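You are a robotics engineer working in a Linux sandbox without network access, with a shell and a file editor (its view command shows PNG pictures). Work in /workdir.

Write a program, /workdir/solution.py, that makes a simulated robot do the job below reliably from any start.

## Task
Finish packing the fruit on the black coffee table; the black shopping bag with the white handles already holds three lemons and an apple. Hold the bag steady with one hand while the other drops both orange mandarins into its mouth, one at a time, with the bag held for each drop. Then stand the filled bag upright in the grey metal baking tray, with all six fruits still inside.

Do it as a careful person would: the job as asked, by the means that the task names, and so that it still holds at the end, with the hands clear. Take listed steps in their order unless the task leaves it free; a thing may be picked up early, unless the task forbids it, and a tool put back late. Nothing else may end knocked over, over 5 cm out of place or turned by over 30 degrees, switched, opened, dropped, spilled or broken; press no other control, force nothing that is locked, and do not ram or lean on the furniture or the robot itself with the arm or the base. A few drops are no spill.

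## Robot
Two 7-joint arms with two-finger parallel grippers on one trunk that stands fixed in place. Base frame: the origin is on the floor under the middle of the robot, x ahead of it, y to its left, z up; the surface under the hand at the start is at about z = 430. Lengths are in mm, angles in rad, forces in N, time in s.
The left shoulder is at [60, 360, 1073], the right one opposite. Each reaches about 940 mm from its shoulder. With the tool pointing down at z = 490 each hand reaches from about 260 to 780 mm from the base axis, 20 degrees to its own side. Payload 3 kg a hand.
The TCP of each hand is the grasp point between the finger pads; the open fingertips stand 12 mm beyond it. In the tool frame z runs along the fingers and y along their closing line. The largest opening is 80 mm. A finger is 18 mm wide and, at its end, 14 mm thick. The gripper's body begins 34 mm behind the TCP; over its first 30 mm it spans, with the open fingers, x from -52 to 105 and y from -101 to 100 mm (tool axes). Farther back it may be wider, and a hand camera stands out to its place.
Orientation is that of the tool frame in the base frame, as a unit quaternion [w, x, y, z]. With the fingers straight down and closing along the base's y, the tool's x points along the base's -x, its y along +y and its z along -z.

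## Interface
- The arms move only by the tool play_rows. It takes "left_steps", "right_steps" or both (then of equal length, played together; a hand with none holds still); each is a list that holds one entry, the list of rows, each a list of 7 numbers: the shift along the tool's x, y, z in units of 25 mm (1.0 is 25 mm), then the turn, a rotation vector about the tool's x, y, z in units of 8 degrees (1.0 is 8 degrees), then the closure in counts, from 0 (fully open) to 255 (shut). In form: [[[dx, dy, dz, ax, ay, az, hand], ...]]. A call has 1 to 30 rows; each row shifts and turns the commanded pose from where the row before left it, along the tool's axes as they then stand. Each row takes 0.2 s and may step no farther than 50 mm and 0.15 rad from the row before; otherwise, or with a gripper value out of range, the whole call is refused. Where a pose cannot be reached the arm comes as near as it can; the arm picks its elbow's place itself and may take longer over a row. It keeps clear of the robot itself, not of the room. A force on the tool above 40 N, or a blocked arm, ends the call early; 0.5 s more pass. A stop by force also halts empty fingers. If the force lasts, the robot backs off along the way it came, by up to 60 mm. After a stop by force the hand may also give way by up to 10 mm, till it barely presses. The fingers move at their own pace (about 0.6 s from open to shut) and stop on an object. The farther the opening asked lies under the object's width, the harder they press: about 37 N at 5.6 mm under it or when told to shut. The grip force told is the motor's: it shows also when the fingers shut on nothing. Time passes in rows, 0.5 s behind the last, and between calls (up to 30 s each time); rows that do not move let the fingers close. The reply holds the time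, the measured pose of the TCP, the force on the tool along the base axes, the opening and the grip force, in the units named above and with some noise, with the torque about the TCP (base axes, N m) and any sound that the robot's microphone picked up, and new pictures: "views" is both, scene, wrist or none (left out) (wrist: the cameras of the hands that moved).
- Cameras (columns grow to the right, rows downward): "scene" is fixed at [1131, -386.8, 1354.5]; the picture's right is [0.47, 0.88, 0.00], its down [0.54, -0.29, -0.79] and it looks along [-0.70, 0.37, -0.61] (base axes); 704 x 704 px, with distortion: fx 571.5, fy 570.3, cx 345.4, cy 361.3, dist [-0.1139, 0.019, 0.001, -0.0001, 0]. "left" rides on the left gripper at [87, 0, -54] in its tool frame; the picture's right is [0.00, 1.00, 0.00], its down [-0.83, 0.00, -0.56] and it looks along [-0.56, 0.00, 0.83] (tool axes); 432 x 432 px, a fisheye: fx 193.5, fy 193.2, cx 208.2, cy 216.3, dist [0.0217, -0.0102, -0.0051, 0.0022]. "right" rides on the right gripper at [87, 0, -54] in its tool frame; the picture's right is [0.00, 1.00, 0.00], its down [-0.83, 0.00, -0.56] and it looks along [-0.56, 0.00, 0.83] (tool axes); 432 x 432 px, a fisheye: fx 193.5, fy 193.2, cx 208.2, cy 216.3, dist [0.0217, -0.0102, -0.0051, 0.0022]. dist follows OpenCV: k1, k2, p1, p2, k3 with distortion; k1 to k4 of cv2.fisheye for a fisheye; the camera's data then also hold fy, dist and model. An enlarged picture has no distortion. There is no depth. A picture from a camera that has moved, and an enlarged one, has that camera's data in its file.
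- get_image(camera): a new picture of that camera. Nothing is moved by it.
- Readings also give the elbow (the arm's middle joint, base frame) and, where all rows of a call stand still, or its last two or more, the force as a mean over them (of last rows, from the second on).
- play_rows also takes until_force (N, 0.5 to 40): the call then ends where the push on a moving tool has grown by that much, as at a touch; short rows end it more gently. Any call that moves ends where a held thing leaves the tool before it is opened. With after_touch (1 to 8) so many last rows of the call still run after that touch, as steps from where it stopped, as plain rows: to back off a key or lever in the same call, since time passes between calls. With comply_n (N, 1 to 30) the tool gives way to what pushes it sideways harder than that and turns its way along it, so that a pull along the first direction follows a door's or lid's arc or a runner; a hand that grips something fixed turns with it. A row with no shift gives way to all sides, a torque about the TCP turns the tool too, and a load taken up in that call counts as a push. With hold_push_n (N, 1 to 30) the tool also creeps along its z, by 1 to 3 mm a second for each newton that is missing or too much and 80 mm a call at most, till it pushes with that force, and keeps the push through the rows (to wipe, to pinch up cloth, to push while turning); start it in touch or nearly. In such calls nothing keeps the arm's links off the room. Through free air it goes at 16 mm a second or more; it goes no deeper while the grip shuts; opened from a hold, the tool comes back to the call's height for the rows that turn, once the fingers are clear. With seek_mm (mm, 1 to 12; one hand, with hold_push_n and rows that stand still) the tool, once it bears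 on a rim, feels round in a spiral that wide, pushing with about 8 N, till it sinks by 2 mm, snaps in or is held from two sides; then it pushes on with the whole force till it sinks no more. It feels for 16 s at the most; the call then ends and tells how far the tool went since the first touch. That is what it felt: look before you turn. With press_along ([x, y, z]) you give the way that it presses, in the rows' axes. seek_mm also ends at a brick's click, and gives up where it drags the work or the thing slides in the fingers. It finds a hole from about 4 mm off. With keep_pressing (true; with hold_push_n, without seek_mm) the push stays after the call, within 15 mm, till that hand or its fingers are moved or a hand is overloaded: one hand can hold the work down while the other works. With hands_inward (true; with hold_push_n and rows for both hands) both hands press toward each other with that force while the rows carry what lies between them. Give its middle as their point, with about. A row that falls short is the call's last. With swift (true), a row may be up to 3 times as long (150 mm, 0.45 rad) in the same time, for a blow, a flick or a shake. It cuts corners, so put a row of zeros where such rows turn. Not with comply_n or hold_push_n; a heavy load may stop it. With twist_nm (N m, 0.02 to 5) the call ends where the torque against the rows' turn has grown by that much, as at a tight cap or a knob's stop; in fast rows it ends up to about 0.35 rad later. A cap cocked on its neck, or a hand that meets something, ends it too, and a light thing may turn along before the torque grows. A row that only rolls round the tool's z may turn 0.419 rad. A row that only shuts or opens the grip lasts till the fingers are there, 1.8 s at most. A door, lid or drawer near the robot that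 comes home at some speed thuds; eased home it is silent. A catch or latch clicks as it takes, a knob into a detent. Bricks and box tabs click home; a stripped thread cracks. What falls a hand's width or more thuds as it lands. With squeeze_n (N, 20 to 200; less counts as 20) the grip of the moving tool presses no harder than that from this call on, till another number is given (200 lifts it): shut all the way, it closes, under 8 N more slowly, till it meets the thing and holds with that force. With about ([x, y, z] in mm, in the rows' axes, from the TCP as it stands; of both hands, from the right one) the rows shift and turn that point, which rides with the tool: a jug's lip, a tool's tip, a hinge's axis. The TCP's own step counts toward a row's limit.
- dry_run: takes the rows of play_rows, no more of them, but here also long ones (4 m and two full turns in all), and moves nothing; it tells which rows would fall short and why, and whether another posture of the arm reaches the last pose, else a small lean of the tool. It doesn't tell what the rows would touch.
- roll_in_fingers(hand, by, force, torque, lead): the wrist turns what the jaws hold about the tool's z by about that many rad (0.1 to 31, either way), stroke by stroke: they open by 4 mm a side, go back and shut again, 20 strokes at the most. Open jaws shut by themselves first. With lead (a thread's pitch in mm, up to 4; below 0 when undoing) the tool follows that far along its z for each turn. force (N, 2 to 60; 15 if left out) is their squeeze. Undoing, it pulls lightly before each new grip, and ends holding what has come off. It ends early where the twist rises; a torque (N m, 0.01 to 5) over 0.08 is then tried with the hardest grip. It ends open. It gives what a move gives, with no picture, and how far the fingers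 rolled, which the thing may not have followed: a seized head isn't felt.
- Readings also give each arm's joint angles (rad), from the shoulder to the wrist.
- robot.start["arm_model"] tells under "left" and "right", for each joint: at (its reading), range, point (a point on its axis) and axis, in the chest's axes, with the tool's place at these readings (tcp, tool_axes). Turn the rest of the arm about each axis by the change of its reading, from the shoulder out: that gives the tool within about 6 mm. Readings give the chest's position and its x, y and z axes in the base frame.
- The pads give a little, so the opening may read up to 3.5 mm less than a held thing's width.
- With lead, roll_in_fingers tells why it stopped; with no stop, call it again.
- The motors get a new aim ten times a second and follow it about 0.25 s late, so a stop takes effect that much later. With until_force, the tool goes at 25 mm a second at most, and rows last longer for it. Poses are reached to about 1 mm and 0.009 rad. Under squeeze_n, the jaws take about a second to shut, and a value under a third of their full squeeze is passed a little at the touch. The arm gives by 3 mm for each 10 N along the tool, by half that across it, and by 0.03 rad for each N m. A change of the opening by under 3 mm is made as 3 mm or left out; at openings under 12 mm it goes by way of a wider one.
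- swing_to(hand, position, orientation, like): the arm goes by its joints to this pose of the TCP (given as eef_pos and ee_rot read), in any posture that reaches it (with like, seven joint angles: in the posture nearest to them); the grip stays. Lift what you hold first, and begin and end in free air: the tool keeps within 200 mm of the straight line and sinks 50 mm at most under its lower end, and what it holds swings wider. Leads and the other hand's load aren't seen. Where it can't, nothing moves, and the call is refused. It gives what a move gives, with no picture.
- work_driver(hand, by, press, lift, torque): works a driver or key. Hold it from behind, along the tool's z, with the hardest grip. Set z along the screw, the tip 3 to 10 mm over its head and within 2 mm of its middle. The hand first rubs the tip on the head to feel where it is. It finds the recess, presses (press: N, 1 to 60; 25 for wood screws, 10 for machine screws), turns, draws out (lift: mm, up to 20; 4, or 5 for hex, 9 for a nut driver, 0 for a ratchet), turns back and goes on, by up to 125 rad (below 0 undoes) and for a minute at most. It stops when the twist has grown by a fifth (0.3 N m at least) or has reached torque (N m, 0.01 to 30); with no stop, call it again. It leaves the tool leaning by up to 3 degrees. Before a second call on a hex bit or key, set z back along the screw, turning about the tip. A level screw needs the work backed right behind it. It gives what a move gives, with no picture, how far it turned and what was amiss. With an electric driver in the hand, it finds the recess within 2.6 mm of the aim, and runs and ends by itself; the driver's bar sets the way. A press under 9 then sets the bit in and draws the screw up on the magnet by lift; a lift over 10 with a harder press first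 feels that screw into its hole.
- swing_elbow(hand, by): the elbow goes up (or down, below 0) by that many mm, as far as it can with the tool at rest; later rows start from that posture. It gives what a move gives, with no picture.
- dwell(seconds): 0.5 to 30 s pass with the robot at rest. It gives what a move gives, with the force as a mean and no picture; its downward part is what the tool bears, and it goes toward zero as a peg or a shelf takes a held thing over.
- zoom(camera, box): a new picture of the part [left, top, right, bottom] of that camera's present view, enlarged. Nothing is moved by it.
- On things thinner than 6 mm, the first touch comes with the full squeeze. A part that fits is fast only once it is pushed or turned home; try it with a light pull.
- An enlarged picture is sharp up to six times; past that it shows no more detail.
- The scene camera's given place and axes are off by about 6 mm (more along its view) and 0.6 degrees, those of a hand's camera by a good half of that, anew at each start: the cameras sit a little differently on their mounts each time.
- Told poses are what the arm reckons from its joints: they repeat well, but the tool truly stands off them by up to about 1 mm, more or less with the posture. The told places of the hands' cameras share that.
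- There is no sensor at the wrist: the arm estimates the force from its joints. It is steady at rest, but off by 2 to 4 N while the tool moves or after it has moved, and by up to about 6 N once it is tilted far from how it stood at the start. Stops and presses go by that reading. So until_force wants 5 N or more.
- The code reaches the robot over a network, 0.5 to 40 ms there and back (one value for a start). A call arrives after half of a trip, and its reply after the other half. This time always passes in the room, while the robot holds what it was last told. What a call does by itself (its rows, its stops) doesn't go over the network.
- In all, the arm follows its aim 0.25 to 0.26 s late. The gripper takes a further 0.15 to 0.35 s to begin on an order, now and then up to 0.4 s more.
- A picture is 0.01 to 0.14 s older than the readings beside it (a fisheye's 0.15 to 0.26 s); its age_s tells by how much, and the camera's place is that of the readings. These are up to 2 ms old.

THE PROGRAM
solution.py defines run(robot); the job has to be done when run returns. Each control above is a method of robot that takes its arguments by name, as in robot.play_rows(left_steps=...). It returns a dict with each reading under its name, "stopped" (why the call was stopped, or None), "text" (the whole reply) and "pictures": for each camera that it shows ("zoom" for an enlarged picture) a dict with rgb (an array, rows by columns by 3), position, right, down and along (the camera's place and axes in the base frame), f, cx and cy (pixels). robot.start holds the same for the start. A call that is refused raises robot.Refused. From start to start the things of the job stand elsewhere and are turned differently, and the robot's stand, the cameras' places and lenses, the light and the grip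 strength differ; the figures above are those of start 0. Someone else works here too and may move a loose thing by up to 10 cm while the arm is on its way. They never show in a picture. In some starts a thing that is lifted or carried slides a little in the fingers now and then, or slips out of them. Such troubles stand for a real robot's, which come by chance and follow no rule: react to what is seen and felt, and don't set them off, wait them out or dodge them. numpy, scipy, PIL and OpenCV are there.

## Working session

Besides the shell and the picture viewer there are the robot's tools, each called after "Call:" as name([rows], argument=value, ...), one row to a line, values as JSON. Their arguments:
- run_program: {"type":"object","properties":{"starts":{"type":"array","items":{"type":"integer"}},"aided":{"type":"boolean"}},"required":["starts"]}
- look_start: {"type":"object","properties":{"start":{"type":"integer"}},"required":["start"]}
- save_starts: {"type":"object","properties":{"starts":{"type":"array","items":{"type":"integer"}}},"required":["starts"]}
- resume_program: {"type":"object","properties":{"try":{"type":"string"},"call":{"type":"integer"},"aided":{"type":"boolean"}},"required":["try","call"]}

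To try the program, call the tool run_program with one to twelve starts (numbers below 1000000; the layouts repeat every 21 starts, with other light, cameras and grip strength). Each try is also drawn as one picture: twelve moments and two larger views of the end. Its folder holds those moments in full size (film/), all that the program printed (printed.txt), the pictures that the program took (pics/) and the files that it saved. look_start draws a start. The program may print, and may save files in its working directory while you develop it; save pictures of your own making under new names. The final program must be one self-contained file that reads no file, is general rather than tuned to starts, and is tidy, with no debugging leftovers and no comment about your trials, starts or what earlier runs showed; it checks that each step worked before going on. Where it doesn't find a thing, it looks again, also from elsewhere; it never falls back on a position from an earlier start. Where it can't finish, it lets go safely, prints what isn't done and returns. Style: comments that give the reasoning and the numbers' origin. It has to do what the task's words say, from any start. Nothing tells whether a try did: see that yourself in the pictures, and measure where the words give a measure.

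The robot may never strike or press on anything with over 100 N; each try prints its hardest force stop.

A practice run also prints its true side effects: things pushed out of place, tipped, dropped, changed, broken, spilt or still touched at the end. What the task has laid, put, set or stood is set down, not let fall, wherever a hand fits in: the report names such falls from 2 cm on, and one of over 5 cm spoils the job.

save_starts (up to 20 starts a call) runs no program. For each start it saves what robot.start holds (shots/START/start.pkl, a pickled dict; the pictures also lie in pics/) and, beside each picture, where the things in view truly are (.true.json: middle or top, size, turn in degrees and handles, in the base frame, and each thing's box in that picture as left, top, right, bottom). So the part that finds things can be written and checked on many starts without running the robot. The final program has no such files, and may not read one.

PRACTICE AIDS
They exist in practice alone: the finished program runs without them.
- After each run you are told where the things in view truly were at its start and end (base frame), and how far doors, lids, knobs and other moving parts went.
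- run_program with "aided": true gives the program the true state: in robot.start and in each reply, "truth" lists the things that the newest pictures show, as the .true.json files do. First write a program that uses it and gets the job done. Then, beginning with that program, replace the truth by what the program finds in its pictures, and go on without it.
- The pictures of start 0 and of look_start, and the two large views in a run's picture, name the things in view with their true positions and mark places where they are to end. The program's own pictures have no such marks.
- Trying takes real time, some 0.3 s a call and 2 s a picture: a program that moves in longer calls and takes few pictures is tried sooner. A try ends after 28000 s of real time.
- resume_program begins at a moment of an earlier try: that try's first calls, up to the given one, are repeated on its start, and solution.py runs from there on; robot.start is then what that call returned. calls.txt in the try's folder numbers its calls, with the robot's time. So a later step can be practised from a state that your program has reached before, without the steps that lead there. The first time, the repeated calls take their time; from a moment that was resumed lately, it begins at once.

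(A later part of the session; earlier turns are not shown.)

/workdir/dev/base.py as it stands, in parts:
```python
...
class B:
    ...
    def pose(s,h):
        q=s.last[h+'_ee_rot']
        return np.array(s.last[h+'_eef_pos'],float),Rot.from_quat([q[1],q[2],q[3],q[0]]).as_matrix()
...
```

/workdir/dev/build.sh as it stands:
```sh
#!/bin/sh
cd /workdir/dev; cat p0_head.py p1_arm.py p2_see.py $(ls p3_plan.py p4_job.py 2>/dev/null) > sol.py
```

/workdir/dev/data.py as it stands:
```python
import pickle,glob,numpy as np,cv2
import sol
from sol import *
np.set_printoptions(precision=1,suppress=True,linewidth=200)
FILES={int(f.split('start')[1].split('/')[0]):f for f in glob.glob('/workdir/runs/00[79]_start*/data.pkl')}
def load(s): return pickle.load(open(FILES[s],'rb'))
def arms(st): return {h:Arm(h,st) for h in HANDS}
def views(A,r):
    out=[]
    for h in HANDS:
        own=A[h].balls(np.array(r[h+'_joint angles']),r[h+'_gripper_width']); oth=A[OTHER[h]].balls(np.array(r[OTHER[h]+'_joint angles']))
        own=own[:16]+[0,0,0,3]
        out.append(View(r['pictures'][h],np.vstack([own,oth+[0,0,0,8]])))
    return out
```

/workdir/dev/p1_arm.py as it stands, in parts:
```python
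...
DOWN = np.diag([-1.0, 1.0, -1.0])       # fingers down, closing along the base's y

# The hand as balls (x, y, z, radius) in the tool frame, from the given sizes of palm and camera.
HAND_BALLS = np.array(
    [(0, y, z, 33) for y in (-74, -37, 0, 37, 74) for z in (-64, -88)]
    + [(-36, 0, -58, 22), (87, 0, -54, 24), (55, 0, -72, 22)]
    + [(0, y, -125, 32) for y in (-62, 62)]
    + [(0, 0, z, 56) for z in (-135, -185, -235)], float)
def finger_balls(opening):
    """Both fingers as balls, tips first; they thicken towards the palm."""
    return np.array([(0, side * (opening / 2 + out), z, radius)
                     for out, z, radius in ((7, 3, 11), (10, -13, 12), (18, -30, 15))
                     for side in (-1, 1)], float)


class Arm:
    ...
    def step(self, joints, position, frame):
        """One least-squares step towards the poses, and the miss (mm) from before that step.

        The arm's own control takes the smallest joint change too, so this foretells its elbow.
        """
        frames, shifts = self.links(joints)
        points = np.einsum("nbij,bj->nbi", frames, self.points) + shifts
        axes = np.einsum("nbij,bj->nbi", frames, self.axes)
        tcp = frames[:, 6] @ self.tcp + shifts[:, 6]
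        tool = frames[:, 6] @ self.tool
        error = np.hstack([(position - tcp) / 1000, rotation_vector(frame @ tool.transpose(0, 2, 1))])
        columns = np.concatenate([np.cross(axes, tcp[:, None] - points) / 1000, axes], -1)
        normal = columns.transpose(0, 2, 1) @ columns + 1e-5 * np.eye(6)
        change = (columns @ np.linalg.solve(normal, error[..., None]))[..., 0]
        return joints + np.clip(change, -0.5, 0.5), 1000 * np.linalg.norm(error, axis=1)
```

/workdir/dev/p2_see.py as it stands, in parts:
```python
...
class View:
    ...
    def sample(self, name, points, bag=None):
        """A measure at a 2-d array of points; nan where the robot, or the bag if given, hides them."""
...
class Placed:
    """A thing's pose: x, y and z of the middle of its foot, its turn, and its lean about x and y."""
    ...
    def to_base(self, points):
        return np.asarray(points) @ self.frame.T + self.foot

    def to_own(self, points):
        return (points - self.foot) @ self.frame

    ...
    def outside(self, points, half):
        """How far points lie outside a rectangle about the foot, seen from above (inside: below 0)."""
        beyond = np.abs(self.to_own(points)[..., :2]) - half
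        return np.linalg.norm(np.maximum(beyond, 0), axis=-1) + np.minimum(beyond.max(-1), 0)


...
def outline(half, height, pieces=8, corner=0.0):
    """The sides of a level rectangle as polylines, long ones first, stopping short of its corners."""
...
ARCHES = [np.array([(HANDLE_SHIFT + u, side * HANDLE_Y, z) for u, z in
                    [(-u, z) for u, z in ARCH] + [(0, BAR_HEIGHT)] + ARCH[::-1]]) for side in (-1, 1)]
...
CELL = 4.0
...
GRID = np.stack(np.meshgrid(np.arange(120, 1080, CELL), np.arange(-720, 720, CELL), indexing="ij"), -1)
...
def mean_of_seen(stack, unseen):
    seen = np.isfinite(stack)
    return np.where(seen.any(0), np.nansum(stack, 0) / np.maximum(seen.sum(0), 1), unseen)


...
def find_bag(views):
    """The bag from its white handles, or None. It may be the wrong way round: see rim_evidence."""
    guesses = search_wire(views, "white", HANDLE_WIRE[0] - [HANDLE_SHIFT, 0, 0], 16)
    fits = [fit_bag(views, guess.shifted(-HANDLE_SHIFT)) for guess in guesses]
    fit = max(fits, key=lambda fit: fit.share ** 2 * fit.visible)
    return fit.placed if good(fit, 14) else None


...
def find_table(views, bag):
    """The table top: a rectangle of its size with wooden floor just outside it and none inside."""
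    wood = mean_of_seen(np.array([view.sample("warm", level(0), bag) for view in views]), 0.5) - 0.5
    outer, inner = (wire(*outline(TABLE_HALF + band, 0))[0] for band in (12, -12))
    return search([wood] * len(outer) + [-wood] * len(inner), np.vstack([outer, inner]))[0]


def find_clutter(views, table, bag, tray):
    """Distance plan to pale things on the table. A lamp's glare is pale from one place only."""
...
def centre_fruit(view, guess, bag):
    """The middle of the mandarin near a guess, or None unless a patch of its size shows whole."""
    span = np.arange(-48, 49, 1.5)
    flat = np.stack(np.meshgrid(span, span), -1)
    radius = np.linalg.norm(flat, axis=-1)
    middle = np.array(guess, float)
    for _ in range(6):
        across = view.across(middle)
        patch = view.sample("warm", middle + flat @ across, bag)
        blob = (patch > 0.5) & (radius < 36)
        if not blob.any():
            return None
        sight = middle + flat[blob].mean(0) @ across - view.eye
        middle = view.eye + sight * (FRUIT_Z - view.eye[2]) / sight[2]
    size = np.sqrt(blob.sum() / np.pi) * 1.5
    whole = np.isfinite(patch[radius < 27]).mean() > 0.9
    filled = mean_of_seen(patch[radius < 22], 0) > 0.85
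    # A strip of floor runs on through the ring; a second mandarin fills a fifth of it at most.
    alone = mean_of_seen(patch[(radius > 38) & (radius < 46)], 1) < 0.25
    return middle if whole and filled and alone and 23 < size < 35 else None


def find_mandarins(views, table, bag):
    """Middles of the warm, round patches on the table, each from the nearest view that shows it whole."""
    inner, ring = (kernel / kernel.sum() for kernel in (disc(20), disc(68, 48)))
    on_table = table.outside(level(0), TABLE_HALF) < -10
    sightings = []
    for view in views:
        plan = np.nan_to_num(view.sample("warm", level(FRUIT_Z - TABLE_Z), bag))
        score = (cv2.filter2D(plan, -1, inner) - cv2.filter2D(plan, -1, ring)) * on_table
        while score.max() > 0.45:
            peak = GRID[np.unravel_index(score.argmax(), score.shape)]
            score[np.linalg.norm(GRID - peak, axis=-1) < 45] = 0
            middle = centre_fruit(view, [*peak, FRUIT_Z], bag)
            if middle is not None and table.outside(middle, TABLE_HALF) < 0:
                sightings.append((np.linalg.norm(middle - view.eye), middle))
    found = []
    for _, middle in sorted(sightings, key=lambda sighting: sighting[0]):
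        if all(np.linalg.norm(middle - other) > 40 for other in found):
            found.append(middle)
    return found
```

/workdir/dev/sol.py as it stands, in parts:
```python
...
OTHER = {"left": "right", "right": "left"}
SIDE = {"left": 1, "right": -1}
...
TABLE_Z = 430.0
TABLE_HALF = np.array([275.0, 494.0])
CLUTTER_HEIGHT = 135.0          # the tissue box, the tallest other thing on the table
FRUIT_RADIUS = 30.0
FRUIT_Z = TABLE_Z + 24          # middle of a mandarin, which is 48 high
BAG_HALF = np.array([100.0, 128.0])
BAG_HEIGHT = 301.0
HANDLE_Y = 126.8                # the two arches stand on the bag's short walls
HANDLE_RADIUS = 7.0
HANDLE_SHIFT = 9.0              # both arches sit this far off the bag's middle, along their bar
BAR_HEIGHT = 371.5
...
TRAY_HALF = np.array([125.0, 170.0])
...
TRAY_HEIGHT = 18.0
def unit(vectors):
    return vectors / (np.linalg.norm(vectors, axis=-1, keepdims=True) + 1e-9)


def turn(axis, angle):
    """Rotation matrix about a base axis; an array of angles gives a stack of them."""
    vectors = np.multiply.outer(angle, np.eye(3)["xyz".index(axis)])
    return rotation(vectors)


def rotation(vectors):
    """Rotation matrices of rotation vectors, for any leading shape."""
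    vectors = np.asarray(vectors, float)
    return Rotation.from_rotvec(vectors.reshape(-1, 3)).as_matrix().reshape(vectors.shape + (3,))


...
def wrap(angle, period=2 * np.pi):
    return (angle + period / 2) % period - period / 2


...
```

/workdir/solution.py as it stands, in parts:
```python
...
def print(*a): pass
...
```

```bash
cd /workdir/dev; cat > t5.py <<'E'
from data import *
rows=[]
def cf(view, guess, bag):
    span = np.arange(-48, 49, 1.5)
    flat = np.stack(np.meshgrid(span, span), -1)
    radius = np.linalg.norm(flat, axis=-1)
    middle = np.array(guess, float)
    for _ in range(6):
        across = view.across(middle)
        patch = view.sample("warm", middle + flat @ across, bag)
        blob = (patch > 0.5) & (radius < 36)
        if not blob.any(): return None
        sight = middle + flat[blob].mean(0) @ across - view.eye
        middle = view.eye + sight * (FRUIT_Z - view.eye[2]) / sight[2]
    size = np.sqrt(blob.sum() / np.pi) * 1.5
    ev=np.sqrt(np.linalg.eigvalsh(np.cov(flat[blob].T))); dk=view.sample("dark", middle + flat @ across, bag)
    whole=np.isfinite(patch[radius < 27]).mean()
    if whole>0.9 and ta.outside(middle,TABLE_HALF)<0 and 20<size<36:
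      rows.append([np.linalg.norm(tm-middle,axis=1).min()<30,size,whole,mean_of_seen(patch[radius < 22], 0),mean_of_seen(patch[(radius > 38) & (radius < 46)], 1),ev[1]/ev[0],np.exp(-np.nanmean(dk[radius<22])/2)-10,ta.outside(middle,TABLE_HALF),np.degrees(np.arccos(unit(view.eye-middle)[2]))])
sol.centre_fruit=cf
for s in sorted(FILES):
    d=load(s); A=arms(d['start']); T=d['T']; tm=np.array([t['centre'] for t in T['mandarin']])
    V=views(A,d['survey']); b=find_bag(V)
    for k in('survey','near'):
      V=views(A,d[k]); ta=find_table(V,b); find_mandarins(V,ta,b)
r=np.array(rows,float); np.set_printoptions(precision=2)
for t in(1,0): print(t,(r[:,0]==t).sum(),'size whole fill ring ratio bright out inc\n',np.percentile(r[r[:,0]==t][:,1:],[0,3,10,50,90,97,100],axis=0))
E
python3 t5.py
```

```text
1 106 size whole fill ring ratio bright out inc
 [[  27.13    0.92    0.82    0.      1.01   88.9  -270.77    5.63]
 [  28.6     0.94    0.88    0.      1.01  110.06 -260.35   14.82]
 [  29.16    0.99    0.93    0.      1.02  123.58 -237.71   19.34]
 [  31.79    1.      0.99    0.      1.08  145.22 -177.21   29.74]
 [  33.61    1.      1.      0.01    1.2   169.57 -100.77   46.35]
 [  35.11    1.      1.      0.02    1.36  176.15  -51.47   50.77]
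 [  35.6     1.      1.      0.08    1.44  192.93  -46.61   55.86]]
0 68 size whole fill ring ratio bright out inc
 [[ 20.68   0.9    0.49   0.05   1.19  11.2  -17.58  42.64]
 [ 21.23   0.91   0.51   0.07   1.37  13.13 -15.76  43.31]
 [ 22.26   0.98   0.59   0.1    1.45  15.16 -14.25  45.03]
 [ 27.12   1.     0.85   0.25   2.    28.7   -6.2   51.66]
 [ 31.51   1.     0.99   0.39   2.68  57.46  -1.21  58.48]
 [ 32.23   1.     1.     0.48   3.04  70.05  -0.3   58.62]
 [ 33.71   1.     1.     0.73   3.29  96.6   -0.1   59.32]]
```

```bash
cd /workdir/dev; python3 - <<'E'
s=open('p2_see.py').read()
a=s.index("    size = np.sqrt(blob.sum()"); b=s.index("def find_mandarins")
s=s[:a]+'''    whole = np.isfinite(patch[radius < 27]).mean() > 0.9
    filled = mean_of_seen(patch[radius < 24], 0) > 0.75
    # A strip of floor runs on through the ring; a second mandarin fills a fifth of it at most.
    alone = mean_of_seen(patch[(radius > 38) & (radius < 46)], 1) < 0.22
    if not (whole and filled and alone):
        return None
    narrow, wide = np.sqrt(np.linalg.eigvalsh(np.cov(flat[blob].T)))
    return middle if wide < 1.5 * narrow else None      # from the side it is 60 by 48


'''+s[b:]
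s=s.replace("table.outside(middle, TABLE_HALF) < 0:","table.outside(middle, TABLE_HALF) < -15:")
open('p2_see.py','w').write(s)
E
cat > p3_plan.py <<'E'

# ---------------------------------------------------------------- planning
# A tool pose is six numbers: the TCP, the tilt from straight down (a level rotation vector) and
# the spin. Unlike a matrix, the spin tells which way round the last joint has to go.

TRAVEL_Z = 910.0        # a tilted palm or a held mandarin passes 60 above the handles
HOVER = 100.0           # a hand stops this far before a grip, to look
STAND_FRONT, STAND_Z = 190.0, (675.0, 745.0)    # the plate that carries the arms


def frames_of(poses):
    tilt = np.concatenate([poses[..., 3:5], np.zeros_like(poses[..., :1])], -1)
    return rotation(tilt) @ turn("z", poses[..., 5]) @ DOWN


def poses_of(positions, frames, spin_near):
    """Poses of the TCP positions and tool frames, with the spin within half a turn of `spin_near`."""
    along = frames[..., 2]
    tilt = unit(np.cross([0, 0, -1], along)) * np.arccos(np.clip(-along[..., 2:], -1, 1))
    flat = rotation(-tilt) @ frames @ DOWN
    spin = spin_near + wrap(np.arctan2(flat[..., 1, 0], flat[..., 0, 0]) - spin_near)
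    return np.concatenate([np.broadcast_to(positions, tilt.shape), tilt[..., :2], spin[..., None]], -1)


def backed_off(poses, distance):
    """The poses drawn back along the fingers."""
    return np.concatenate([poses[..., :3] - distance * frames_of(poses)[..., 2], poses[..., 3:]], -1)


def raised(poses, height=TRAVEL_Z):
    poses = np.array(poses, float)
    poses[..., 2] = np.maximum(poses[..., 2], height)
    return poses


def subdivide(paths, length, angle):
    """Paths (..., stop, 6) in steps of at most so many mm and rad; all get as many, less their start."""
    steps = []
    for start, end in zip(np.moveaxis(paths, -2, 0), np.moveaxis(paths, -2, 0)[1:]):
        way = end - start
        count = max(np.linalg.norm(way[..., :3], axis=-1).max() / length,
                    np.linalg.norm(way[..., 3:], axis=-1).max() / angle)
        count = int(np.ceil(count - 1e-6))
        steps += [start + way * (index + 1) / count for index in range(count)]
    return np.stack(steps or [paths[..., -1, :]], -2)


def combinations(*values):
    """All combinations of some lists of numbers, one array for each list."""
    return np.array(list(itertools.product(*values)), float).T


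def over(flat_distance, height):
    """Distance to an upright prism, from that to its ground plan and the height over its top."""
    both = np.hypot(np.maximum(flat_distance, 0), np.maximum(height, 0))
    return both + np.minimum(np.maximum(flat_distance, height), 0)


def gap_between(balls, others):
    """Least gap between two sets of balls, for any leading shapes that broadcast."""
    distance = np.linalg.norm(balls[..., :, None, :3] - others[..., None, :, :3], axis=-1)
    return (distance - balls[..., :, None, 3] - others[..., None, :, 3]).min((-1, -2))


class Room(namedtuple("Room", "table bag tray clutter mandarins")):
    """What is known of the things on the table."""

    def clutter_distance(self, points):
        cells = np.round((points[..., :2] - GRID[0, 0]) / CELL).astype(int)
        cells = np.clip(cells, 0, np.array(GRID.shape[:2]) - 1)
        return self.clutter[cells[..., 0], cells[..., 1]]

    def clearance(self, balls, aim=None):
        """Least gap between an arm's balls and the things; `aim` is a mandarin that it may touch."""
        middles, radii = balls[..., :3], balls[..., 3]
        x, z = middles[..., 0], middles[..., 2]
        tray_rim = np.abs(self.tray.outside(middles, TRAY_HALF - 5)) - 5
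        gaps = [
            # The table's height is known far better than any place on it, so less room is needed.
            z - TABLE_Z + 12,
            over(tray_rim, z - TABLE_Z - TRAY_HEIGHT + 6),
            over(self.bag.outside(middles, BAG_HALF), self.bag.to_own(middles)[..., 2] - BAG_HEIGHT),
            over(self.clutter_distance(middles), z - TABLE_Z - CLUTTER_HEIGHT),
            over(x - STAND_FRONT, np.abs(z - np.mean(STAND_Z)) - np.ptp(STAND_Z) / 2),
        ]
        gaps += [np.linalg.norm(middles - mandarin, axis=-1) - FRUIT_RADIUS
                 for mandarin in self.mandarins if mandarin is not aim]
        handles = np.insert(self.bag.to_base(np.vstack(ARCHES)), 3, HANDLE_RADIUS, axis=1)
        return np.minimum((np.min(gaps, 0) - radii).min(-1), gap_between(balls, handles))


def crowding(gap, least, easy):
    """Cost of a gap: none from `easy` up, rising towards `least`, endless below that."""
    return np.where(gap < least, np.inf, (np.maximum(easy - gap, 0) / (easy - least)) ** 2)


def rehearse(arm, joints, paths, clearance):
    """Follow many tool paths in the model. Gives each one's cost and its joints at every step."""
    steps = subdivide(paths, 50, 0.25)
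    frames = frames_of(steps)
    joints = np.array(np.broadcast_to(joints, (len(paths), 7)))
    track = np.zeros(steps.shape[:2] + (7,))
    worst, travel = np.zeros((2, len(paths)))
    for index in range(steps.shape[1]):
        alive = np.isfinite(worst)
        if not alive.any():
            break
        now = joints[alive]
        for _ in range(3):
            now, miss = arm.step(now, steps[alive, index, :3], frames[alive, index])
        change = now - joints[alive]
        to_limits = np.minimum(now - arm.limits[:, 0], arm.limits[:, 1] - now).min(1)
        # The elbow is straight at 0.47 rad, and the wrist flips over where the fifth joint races.
        cost = (3 * crowding(clearance(arm.balls(now)), 8, 35) + 2 * crowding(to_limits, 0.06, 0.35)
                + crowding(now[:, 3], 0.62, 1.1) + 2 * crowding(-np.abs(change[:, 4]), -0.45, -0.2))
        worst[alive] = np.maximum(worst[alive], np.where(miss < 3, cost, np.inf))
        travel[alive] += np.abs(change).sum(1)
        joints[alive] = track[alive, index] = now
    # A forearm that stays near its plain posture leaves the most room for whatever comes next.
    return worst + 0.04 * travel + 0.15 * (joints[:, [2, 4]] ** 2).sum(1), track


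class Hand(namedtuple("Hand", "name arm joints pose")):
    """One arm at a moment, real or imagined."""

    def aim(self, positions, frames):
        """Poses with the spin that keeps the last joint nearest to the middle of its range."""
        shoulder = self.arm.points[1]
        bearing, bearing_now = (np.arctan2(*(np.asarray(place)[..., :2] - shoulder[:2]).T[::-1])
                                for place in (positions, self.pose))
        to_middle = (self.arm.limits[6].mean() - self.joints[6]) * np.sign(self.arm.axes[6, 2])
        return poses_of(positions, frames, self.pose[5] + bearing - bearing_now + to_middle)

    def route(self, *stops):
        """Paths from here up to travel height, across, and down through the stops."""
        here = np.broadcast_to(self.pose, stops[0].shape)
        return np.stack([here, raised(here), raised(stops[0]), *stops], -2)


Plan = namedtuple("Plan", "cost path joints")


def best_plan(hand, paths, costs, room, other, aim=None):
    """The cheapest of some paths that keeps clear of the things and of the other arm, or None."""
    other_balls = other.arm.balls(other.joints) if other else None

    def clearance(balls):
        gap = room.clearance(balls, aim)
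        return gap if other is None else np.minimum(gap, gap_between(balls, other_balls) - 15)

    # Most are ruled out by the hand's bulk at the goal alone, which needs no joints.
    goals = paths[:, -1]
    shape = np.vstack([finger_balls(80), HAND_BALLS])
    middles = goals[:, None, :3] + shape[:, :3] @ frames_of(goals).transpose(0, 2, 1)
    balls = np.dstack([middles, np.broadcast_to(shape[:, 3], middles.shape[:2])])
    promise = costs + 3 * crowding(clearance(balls), 8, 35)
    order = np.argsort(promise)[:np.isfinite(promise).sum()]
    best = None
    for begin in range(0, len(order), 100):
        batch = order[begin:begin + 100]
        if best and best.cost < promise[batch[0]] + 0.5:
            break
        cost, track = rehearse(hand.arm, hand.joints, paths[batch], clearance)
        cost += costs[batch]
        index = cost.argmin()
        if cost[index] < (best.cost if best else np.inf):
            best = Plan(cost[index], paths[batch[index]], track[index, -1])
    return best


def tool_frames(spin, pitch, roll):
    """Tool frames from angles in deg: pitch is about the closing line, roll across it."""
    spin, pitch, roll = np.radians([spin, pitch, roll])
    return turn("z", spin) @ turn("x", roll) @ turn("y", pitch) @ DOWN


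def plan_pick(hand, other, room, mandarin):
    """A path that ends at the hover pose and then around a mandarin."""
    if np.linalg.norm(mandarin - hand.arm.points[1]) > 945:
        return None
    spin, pitch, roll = combinations(range(0, 360, 15), range(-40, 41, 8), (-8, 0, 8))
    # 3 above the equator: the pads still span it, and the fingertips stay off the table.
    grips = hand.aim(mandarin + [0, 0, 3], tool_frames(spin, pitch, roll))
    costs = (pitch / 40) ** 2 + (roll / 12) ** 2
    return best_plan(hand, hand.route(backed_off(grips, HOVER), grips), costs, room, other, mandarin)


def plan_drop(hand, other, room, side):
    """A path to a pose low in the bag's mouth, 35 to one side so that no fruit lands on another."""
    spin, pitch, roll, height = combinations(range(0, 360, 15), (-30, -15, 0, 15, 30), (-15, 0, 15),
                                             (35, 60, 85, 110))
    places = room.bag.to_base(np.outer(BAG_HEIGHT + height, [0, 0, 1]) + [35 * side, 0, 0])
    drops = hand.aim(places, room.bag.frame @ tool_frames(spin, pitch, roll))
    costs = height / 60 + (pitch / 50) ** 2 + (roll / 30) ** 2
    return best_plan(hand, hand.route(drops), costs, room, other)


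def plan_look(hand, other, room, point, height, spins):
    """A path to a pose from which the camera looks down on a point, with one of some spins (rad)."""
    spin, pitch, back, up = combinations(np.degrees(spins), (22, 8), (0, 70, 140), (0, 60))
    frames = tool_frames(spin, pitch, 0 * spin)
    home = unit((hand.arm.points[1] - point) * [1, 1, 0])
    eyes = point + np.outer(height + up, [0, 0, 1]) + np.outer(back, home)
    looks = hand.aim(eyes - frames @ CAMERA_AT, frames)
    return best_plan(hand, hand.route(looks), (22 - pitch) / 40 + back / 100 + up / 100, room, other)


def handle_grips(bag, side, along, lean, pitch, flip):
    """TCP positions and frames for grips across a handle's bar, leaning outwards (angles in deg)."""
    frames = bag.frame @ tool_frames(0 * lean, pitch, -side * lean) @ turn("z", np.pi * flip)
    bar = bag.to_base(np.outer(along, [1, 0, 0]) + [0, side * HANDLE_Y, BAR_HEIGHT])
    # The bar lies 3 behind the TCP, so an error in height does not put it at the fingertips.
    return bar + 3 * frames[..., 2], frames


def plan_hold(hand, other, room):
    """A path onto the handle on the hand's own side. Pinched straight across, the bag crumples."""
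    bag = room.bag
    side = np.sign(bag.to_own(hand.arm.points[1])[1])
    along, lean, pitch, flip = combinations([HANDLE_SHIFT], (35, 28), (-24, -12, 0, 12, 24), (0, 1))
    grips = hand.aim(*handle_grips(bag, side, along, lean, pitch, flip))
    costs = (35 - lean) / 7 + (pitch / 40) ** 2
    return best_plan(hand, hand.route(backed_off(grips, HOVER), grips), costs, room, other)


def carried(grips, bag, places):
    """Tool paths (..., place, 6) of hands that keep their grips while the bag goes through places."""
    own_positions, own_frames = bag.to_own(grips[..., :3]), bag.frame.T @ frames_of(grips)
    return np.stack([poses_of(place.to_base(own_positions), place.frame @ own_frames,
                              grips[..., 5] + place.yaw - bag.yaw) for place in places], -2)


def plan_way(room, start, goal):
    """Poses of the bag from a start to over a goal, turning early or late, straight or on a bow.

    It goes as low as the things under it allow, so that it has no way to fall if a grip fails.
    """
    part = np.linspace(0, 1, 13)
    shell = np.vstack(outline(BAG_HALF, 0))
    sideways = unit(np.cross([0, 0, 1], goal.foot - start.foot))
    best = None
    for (begin, end), bow in itertools.product(((0, 1), (0, 0.6), (0.3, 0.8), (0.5, 1)), (0, -50, 50)):
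        feet = start.foot + np.outer(part, goal.foot - start.foot) + np.outer(bow * np.sin(np.pi * part), sideways)
        yaws = start.yaw + (goal.yaw - start.yaw) * np.clip((part - begin) / (end - begin), 0, 1)
        places = [Placed([x, y, TABLE_Z, yaw, 0, 0]) for (x, y, _), yaw in zip(feet, yaws)]
        swept = np.array([place.to_base(shell) for place in places[1:]])
        gap = min(room.clutter_distance(swept).min() + 15, swept[..., 0].min() - STAND_FRONT)
        over_fruit = any(place.outside(mandarin, BAG_HALF) < FRUIT_RADIUS + 12
                         for place in places[1:] for mandarin in room.mandarins)
        height = TABLE_Z + 15 + (2 * (FRUIT_Z - TABLE_Z) if over_fruit else TRAY_HEIGHT)
        cost = crowding(gap, 8, 50) + over_fruit + abs(bow) / 200 + 0.1 * (1 - end + begin)
        if cost < (best[0] if best else np.inf):
            best = cost, [Placed([*place.foot[:2], height, *place.pose[3:]]) for place in places]
    return best


Carry = namedtuple("Carry", "cost way paths")


def plan_carry(hands, room, goal):
    """Grips on both handles that both arms can keep all the way to a goal, either way round."""
    bag = room.bag
    # The line through both grips must pass over the bag's middle, or the bag would hang askew.
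    along, lean, pitch, flip = combinations((-22, 0, 22), (35, 24, 12), range(-36, 37, 12), (0, 1))
    costs = ((35 - lean) / 20) ** 2 + (pitch / 45) ** 2 + np.abs(along) / 100
    nearest = wrap(goal.yaw - bag.yaw, np.pi)
    best = None
    for swing, left_side in itertools.product((nearest, nearest - np.pi * np.sign(nearest)), (1, -1)):
        end = Placed([*goal.foot, bag.yaw + swing, 0, 0])
        sides = dict(zip(HANDS, (left_side, -left_side)))
        reach = max(np.linalg.norm(place.to_base([0, sides[name] * HANDLE_Y, BAR_HEIGHT]) - hands[name].arm.points[1])
                    for name in HANDS for place in (bag, end))
        found = plan_way(room, bag, end) if abs(swing) < np.radians(135) and reach < 945 else None
        if not found:
            continue
        way_cost, way = found
        options = {}
        for name, hand in hands.items():
            grips = hand.aim(*handle_grips(bag, sides[name], along, lean, pitch, flip))
            paths = hand.route(backed_off(grips, HOVER), grips)
            cost, track = rehearse(hand.arm, hand.joints, paths, room.clearance)
            onward = carried(grips, bag, [bag, *way, end])
            onward = np.concatenate([onward, backed_off(onward[:, -1:], HOVER)], 1)
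            more, track = rehearse(hand.arm, track[:, -1], onward, lambda balls: np.full(len(balls), np.inf))
            moments = np.linspace(0, track.shape[1] - 1, 10).astype(int)
            options[name] = cost + more + costs, paths, track[:, moments]
        for shift in set(along):
            picks = {}
            for name, (cost, paths, track) in options.items():
                order = np.argsort(np.where(along == shift * SIDE[name], cost, np.inf))[:10]
                picks[name] = cost[order], paths[order], hands[name].arm.balls(track[order])
            left, right = picks["left"], picks["right"]
            gaps = gap_between(left[2][:, None], right[2][None]).min(-1)
            total = way_cost + left[0][:, None] + right[0][None] + 3 * crowding(gaps, 20, 70)
            i, j = np.unravel_index(total.argmin(), total.shape)
            if total[i, j] < (best.cost if best else np.inf):
                best = Carry(total[i, j], way + [end], {"left": left[1][i], "right": right[1][j]})
                plan_carry.info = gaps[i, j], way_cost, left[0][i], right[0][j], np.degrees(swing), shift
    return best

E
python3 - <<'E'
s=open('/workdir/dev/p1_arm.py').read()
s=s.replace("# The hand as balls","CAMERA_AT = np.array([87.0, 0.0, -54.0])\n# The hand as balls").replace("(87, 0, -54, 24)","(*CAMERA_AT, 24)")
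open('/workdir/dev/p1_arm.py','w').write(s)
E
./build.sh; cat > tplan.py <<'E'
from data import *
import time,sys
def desc(p):
    g=p[-1]; return '%s tilt %s spin %.0f'%(g[:3].round(),np.degrees(g[3:5]).round(),np.degrees(g[5]))
def qs(q): return np.array2string(q,precision=1)
def setup(s):
    d=load(s); A=arms(d['start']); T=d['T']; tb=T['shopping bag'][0]; tt=T['baking sheet'][0]
    V=views(A,d['survey']); bag=Placed([*tb['centre'][:2],430,np.radians(tb['yaw']),0,0]); tray=Placed([*tt['centre'][:2],430,np.radians(tt['yaw']+90),0,0])
    ta=find_table(V,bag); ms=[np.array(c) for c in {tuple(t['centre']) for t in T['mandarin']}]
    room=Room(ta,bag,tray,find_clutter(V,ta,bag,tray),ms); r=d['survey']; H={}
    for h in HANDS:
        q=r[h+'_ee_rot']; H[h]=Hand(h,A[h],np.array(r[h+'_joint angles']),poses_of(np.array(r[h+'_eef_pos']),Rotation.from_quat([*q[1:],q[0]]).as_matrix(),0))
    return room,H
if __name__=='__main__':
  for s in map(int,sys.argv[1:]):
    room,H=setup(s); H0=dict(H); ho='left' if room.bag.foot[1]>0 else 'right'; dr=OTHER[ho]; print('---',s)
    def do(name,h,p,t):
        if p is None: print(' ',name,'NONE'); return False
        print(' ',name,'%.1f'%p.cost,desc(p.path),qs(p.joints),'gap %.0f'%room._replace(mandarins=[]).clearance(H[h].arm.balls(p.joints)),'%.1fs'%(time.time()-t)); H[h]=H[h]._replace(joints=p.joints,pose=p.path[-1]); return True
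    t=time.time(); do('hold',ho,plan_hold(H[ho],H[dr],room),t)
    for i,m in enumerate(sorted(room.mandarins,key=lambda m:-np.linalg.norm(m-H[dr].arm.points[1]))):
        t=time.time(); p=plan_pick(H[dr],H[ho],room,m)
        if do('pick',dr,p,t):
            c,tr=rehearse(H[dr].arm,p.joints,p.path[None,:-3:-1],lambda b:np.full(len(b),99.)); H[dr]=H[dr]._replace(joints=tr[0,-1],pose=p.path[-2])
            room=room._replace(mandarins=[x for x in room.mandarins if x is not m])
            t=time.time(); do('drop',dr,plan_drop(H[dr],H[ho],room,2*i-1),t)
    t=time.time(); c=plan_carry(H0,room._replace(mandarins=[]),Placed([*room.tray.foot[:2],434,room.tray.yaw,0,0]))
    if c: print('  carry %.1f'%c.cost,np.array(plan_carry.info),desc(c.paths['left']),'|',desc(c.paths['right']),'%.1fs'%(time.time()-t))
    else: print('  carry NONE')
E
python3 tplan.py 0 1 2 3 4 5 6 7 8
```

```text
--- 0
  hold 1.6 [379. 305. 799.] tilt [-34.  13.] spin -4 [ 0.   0.2 -0.   2.7  0.9  0.8 -1. ] gap 18 0.1s
  pick 1.3 [464. -14. 457.] tilt [7. 4.] spin 120 [ 0.5  1.4  0.1  1.6 -0.1  0.1 -1.5] gap 20 0.5s
  drop 1.7 [336. 180. 791.] tilt [ 11. -11.] spin 45 [ 1.   0.6  0.   2.1 -0.5  0.2  0.7] gap 41 0.6s
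  pick 1.2 [289. -79. 457.] tilt [ 6. 23.] spin 165 [ 0.4  1.4  0.3  2.   0.3  0.1 -2.7] gap 25 0.6s
  drop 2.3 [406. 180. 791.] tilt [21. 21.] spin 135 [ 0.5  0.8  0.5  1.9  0.4  0.6 -1.9] gap 29 0.7s
  carry 3.8 [118.9   0.    2.1   1.8  -9.    0. ] [370. 305. 799.] tilt [-34.  13.] spin -4 | [371.  54. 799.] tilt [24.  0.] spin 0 0.6s
--- 1
  hold 1.2 [508. 305. 799.] tilt [-35.   0.] spin -0 [-0.   0.4  0.   2.4  1.1  0.7 -1. ] gap 21 0.1s
  pick 0.7 [529. -72. 457.] tilt [0. 0.] spin -45 [ 0.5  1.4  0.   1.5 -0.2  0.2  1.5] gap 25 0.4s
  drop 1.8 [464. 180. 766.] tilt [ 11. -11.] spin 45 [ 0.7  0.8  0.2  1.8 -0.6  0.3  0.6] gap 21 0.5s
  pick 1.1 [413. -24. 457.] tilt [ 7. -4.] spin 60 [ 0.7  1.4 -0.1  1.8 -0.6 -0.2  0.3] gap 25 0.4s
  drop 2.3 [534. 180. 766.] tilt [11. 11.] spin 135 [ 0.2  1.2  0.8  1.4 -0.6  0.9 -1.3] gap 21 0.4s
  carry 2.9 [136.3   0.    1.5   1.4   7.    0. ] [499. 305. 799.] tilt [-35.   0.] spin -0 | [499.  55. 799.] tilt [35.  0.] spin 0 0.6s
--- 2
  hold 1.1 [449. 408. 799.] tilt [-35.   0.] spin 0 [-0.2  0.3 -0.1  2.5  1.   0.8 -1.1] gap 21 0.1s
  pick NONE
  pick 1.2 [401.  90. 457.] tilt [15.  4.] spin 105 [ 0.6  1.5  0.3  1.5  0.2 -0.  -1.4] gap 25 0.3s
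  drop 1.8 [475. 283. 791.] tilt [21. 21.] spin 135 [ 0.6  1.1  0.4  1.2  0.2  0.9 -1.7] gap 29 0.4s
  carry 2.9 [136.3   0.    1.4   1.5  -7.    0. ] [440. 408. 799.] tilt [-35.   0.] spin 0 | [440. 158. 799.] tilt [35.  0.] spin 0 0.6s
--- 3
  hold 1.2 [500. 305. 799.] tilt [-35.   0.] spin -0 [-0.   0.3  0.   2.5  1.1  0.7 -1. ] gap 21 0.1s
  pick 1.5 [585. -31. 457.] tilt [ 8. -2.] spin 75 [ 0.4  1.6  0.1  1.3 -0.1  0.2 -0.8] gap 25 0.5s
  drop 1.7 [456. 180. 766.] tilt [13. -7.] spin 60 [ 0.8  0.8  0.1  1.9 -0.2  0.2  0. ] gap 21 0.6s
  pick 1.3 [348. -38. 457.] tilt [14.  8.] spin 120 [ 0.4  1.4  0.3  1.9  0.3 -0.2 -1.9] gap 23 0.6s
  drop 1.9 [526. 180. 791.] tilt [21. 21.] spin 135 [ 0.3  1.   0.6  1.5  0.   0.8 -1.7] gap 29 0.7s
  carry 2.9 [136.3   0.    1.5   1.4   0.    0. ] [491. 305. 799.] tilt [-35.   0.] spin -0 | [491.  55. 799.] tilt [35.  0.] spin 0 3.6s
--- 4
  hold 1.2 [481. 255. 799.] tilt [-35.   0.] spin 0 [ 0.1  0.3 -0.   2.5  1.2  0.6 -1. ] gap 21 0.1s
  pick 2.2 [631. -81. 457.] tilt [-2. -8.] spin 165 [ 0.3  1.6  0.1  1.1 -0.6  0.3 -2. ] gap 23 1.1s
  drop 2.6 [437. 130. 766.] tilt [13. -7.] spin 60 [ 0.7  0.7  0.1  2.1 -0.3  0.1  0. ] gap 21 0.6s
  pick 1.0 [496. -81. 457.] tilt [0. 0.] spin 75 [ 0.5  1.4  0.   1.7 -0.3  0.1 -0.5] gap 25 0.6s
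  drop 2.0 [507. 130. 766.] tilt [11. 11.] spin 135 [ 0.4  0.9  0.5  1.7 -0.2  0.6 -1.5] gap 21 0.7s
  carry 4.9 [55.1  0.   3.2  1.5 89.   0. ] [471. 256. 799.] tilt [-12.  12.] spin -181 | [472.   5. 799.] tilt [35.  0.] spin 0 3.7s
--- 5
  hold 1.1 [449. 443. 799.] tilt [-35.   0.] spin 0 [-0.3  0.3 -0.1  2.5  0.9  0.8 -1.1] gap 21 0.1s
  pick 1.7 [528.  67. 457.] tilt [ 6. -6.] spin 45 [ 0.7  1.6  0.1  1.2 -0.2  0.2  0.1] gap 25 1.2s
  drop 1.7 [405. 318. 766.] tilt [13. -7.] spin 60 [ 0.9  1.   0.2  1.4 -0.3  0.5  0.2] gap 21 0.8s
  pick 1.0 [383.  22. 457.] tilt [0. 0.] spin 15 [ 0.8  1.4  0.   1.7 -0.2  0.   0.7] gap 25 0.7s
  drop 2.0 [475. 318. 791.] tilt [21. 21.] spin 135 [ 0.6  1.3  0.6  1.  -0.   0.9 -1.5] gap 29 0.7s
  carry 6.7 [ 33.7   0.    2.6   2.5  67.  -22. ] [417. 444. 799.] tilt [-24.  12.] spin -3 | [461. 192. 799.] tilt [24. 12.] spin 3 1.8s
--- 6
  hold 1.1 [449. 419. 799.] tilt [-35.   0.] spin 0 [-0.2  0.3 -0.1  2.5  0.9  0.8 -1.1] gap 21 0.1s
  pick NONE
  pick 1.7 [359.  94. 457.] tilt [15.  4.] spin 105 [ 0.7  1.5  0.3  1.6  0.4 -0.1 -1.5] gap 20 0.6s
  drop 1.8 [475. 294. 791.] tilt [21. 21.] spin 135 [ 0.7  1.1  0.4  1.1  0.3  0.9 -1.7] gap 29 0.6s
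  carry 5.7 [59.1  0.   3.7  1.9 84.  22. ] [461. 420. 799.] tilt [-23.  25.] spin -5 | [418. 168. 799.] tilt [24.  0.] spin 0 3.4s
--- 7
  hold 1.1 [449. 439. 799.] tilt [-35.   0.] spin -0 [-0.3  0.3 -0.1  2.5  0.9  0.8 -1.1] gap 21 0.1s
  pick NONE
  pick 1.3 [385. 116. 457.] tilt [15.  4.] spin 105 [ 0.7  1.5  0.2  1.5  0.3 -0.  -1.4] gap 25 0.6s
  drop 1.8 [475. 314. 791.] tilt [21. 21.] spin 135 [ 0.7  1.2  0.4  1.   0.2  0.9 -1.6] gap 29 0.6s
  carry 2.9 [136.3   0.    1.5   1.4   8.    0. ] [440. 439. 799.] tilt [-35.   0.] spin 0 | [440. 189. 799.] tilt [35.  0.] spin 0 1.1s
--- 8
  hold 1.0 [ 682. -405.  799.] tilt [35. -0.] spin 0 [-0.3  0.7  0.1  1.8  0.7  0.9 -0.7] gap 21 0.1s
  pick NONE
  pick NONE
  carry 2.5 [136.3   0.    1.3   1.2   6.    0. ] [ 691. -155.  799.] tilt [-35.   0.] spin 0 | [ 691. -405.  799.] tilt [35. -0.] spin -0 0.9s
```

```bash
cd /workdir/dev; python3 - <<'E'
s=open('p1_arm.py').read()
a=s.index("        normal = columns.transpose"); 
s=s[:a]+'''        # A joint that would run into its limit stops there, and the others make up for it.
        change = np.zeros_like(joints)
        moving = np.ones(joints.shape, bool)
        for _ in range(2):
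            rest = error - np.einsum("nb,nbi->ni", change * ~moving, columns)
            free = columns * moving[..., None]
            normal = free.transpose(0, 2, 1) @ free + 2e-5 * np.eye(6)
            wish = np.clip((free @ np.linalg.solve(normal, rest[..., None]))[..., 0], -0.4, 0.4)
            wish += change * ~moving
            change = np.clip(joints + wish, *self.limits.T) - joints
            moving &= np.abs(change - wish) < 1e-9
            if moving.all():
                break
        return joints + change, 1000 * np.linalg.norm(error, axis=1)

'''
open('p1_arm.py','w').write(s)
E
./build.sh; cat > t6.py <<'E'
from tplan import *
rng=np.random.default_rng(0)
for s in range(21):
    room,H=setup(s)
    for m in room.mandarins:
        d={h:np.linalg.norm((m-H[h].arm.points[1])[:2]) for h in HANDS}
        tr='right' if room.bag.foot[1]>0 else 'left'
        if d[tr]<640: continue
        o=f'{s} {m[:2]}'
        for h in HANDS:
            o+=f' | {h} {d[h]:.0f}'
            if d[h]>700: continue
            n=4000; arm=H[h].arm
            F=tool_frames(rng.uniform(0,360,n),rng.uniform(-40,40,n),rng.uniform(-10,10,n))
            q=np.array([0.6,1.4,0,1.4,0,0.2,-0.8])+rng.normal(size=(n,7))*[0.2,0.1,0.5,0.2,0.8,0.3,1.5]; q=np.clip(q,*arm.limits.T)
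            for i in range(25): q,miss=arm.step(q,m+[0,0,5],F)
            c=np.where(miss<2,room.clearance(arm.balls(q),m),-99); i=c.argmax()
            o+=f' n{(miss<2).sum()} ok{(c>10).sum()} best {c[i]:.0f} {qs(q[i])} z{F[i][:,2]*57}'
        print(o)
E
python3 t6.py
```

```text
2 [590.  87.] | left 596 n2595 ok265 best 27 [ 1.   1.7 -0.5  1.1  0.3  0.7 -1. ] z[  4.8  26.2 -50.4] | right 693 n0 ok0 best -99 [ 0.9  1.7 -0.1  0.1  0.   1.  -3.5] z[ -9.1  -4.5 -56.1]
6 [580.  54.] | left 603 n2547 ok903 best 27 [ 0.8  1.6 -0.2  1.2  0.1  0.5 -0.9] z[  0.8  13.7 -55.3] | right 665 n1300 ok1004 best 28 [ 0.7  1.7  0.   0.8 -0.   0.6 -0.2] z[ -1.5  -1.4 -57. ]
7 [598. 227.] | left 554 n2930 ok6 best 16 [-0.1  1.6  0.3  1.1 -0.   1.  -2.7] z[-26.7 -15.4 -47.9] | right 796
8 [605. -89.] | left 706 | right 609 n2477 ok188 best 26 [ 1.1  1.7 -0.6  1.3  0.6  0.3  1.4] z[ 15.3 -16.1 -52.5]
8 [ 522. -185.] | left 714 | right 494 n3039 ok278 best 27 [ 0.9  1.6 -0.5  1.8 -0.3 -0.4  1.5] z[ 21.   -6.6 -52.6]
9 [616.  21.] | left 651 n1688 ok3 best 10 [ 0.8  1.7 -0.3  0.9  0.   0.6 -1.4] z[  8.6  15.5 -54.2] | right 674 n939 ok67 best 22 [ 0.5  1.7  0.2  0.9 -0.5  0.4 -1.4] z[  6.6   1.5 -56.6]
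10 [600.  19.] | left 639 n2008 ok1287 best 28 [ 0.7  1.7 -0.1  0.8 -0.7  0.8 -0.8] z[ 16.5  26.6 -47.6] | right 660 n1464 ok1442 best 28 [ 0.5  1.7  0.1  1.2 -0.1 -0.3 -3.3] z[ 22.1  18.9 -49. ]
11 [644. -60.] | left 719 | right 657 n1552 ok287 best 24 [ 0.5  1.7 -0.2  0.9  1.4  0.8  0.9] z[ -3.4  34.8 -45. ]
14 [612.  47.] | left 635 n2086 ok723 best 27 [ 0.9  1.7 -0.4  1.1 -0.1  0.5 -1.2] z[ 15.9  20.3 -50.9] | right 686 n90 ok90 best 28 [ 0.6  1.7  0.1  1.   0.2  0.1 -3.6] z[ 11.9  13.2 -54.2]
15 [586. 106.] | left 584 n2701 ok317 best 27 [ 1.1  1.7 -0.6  1.3  0.3  0.5 -1.2] z[ 13.7  27.9 -47.8] | right 703
16 [671. -60.] | left 741 | right 681 n536 ok44 best 25 [ 0.5  1.7 -0.   0.9  1.7  0.3  0.8] z[ 17.   30.4 -45.1]
17 [588.  19.] | left 629 n2179 ok14 best 17 [0.4 1.7 0.1 0.9 0.8 0.9 0.8] z[-19.4 -30.6 -44. ] | right 650 n1787 ok202 best 28 [0.3 1.7 0.4 1.1 0.5 0.4 1.1] z[ -5.9  32.4 -46.5]
```

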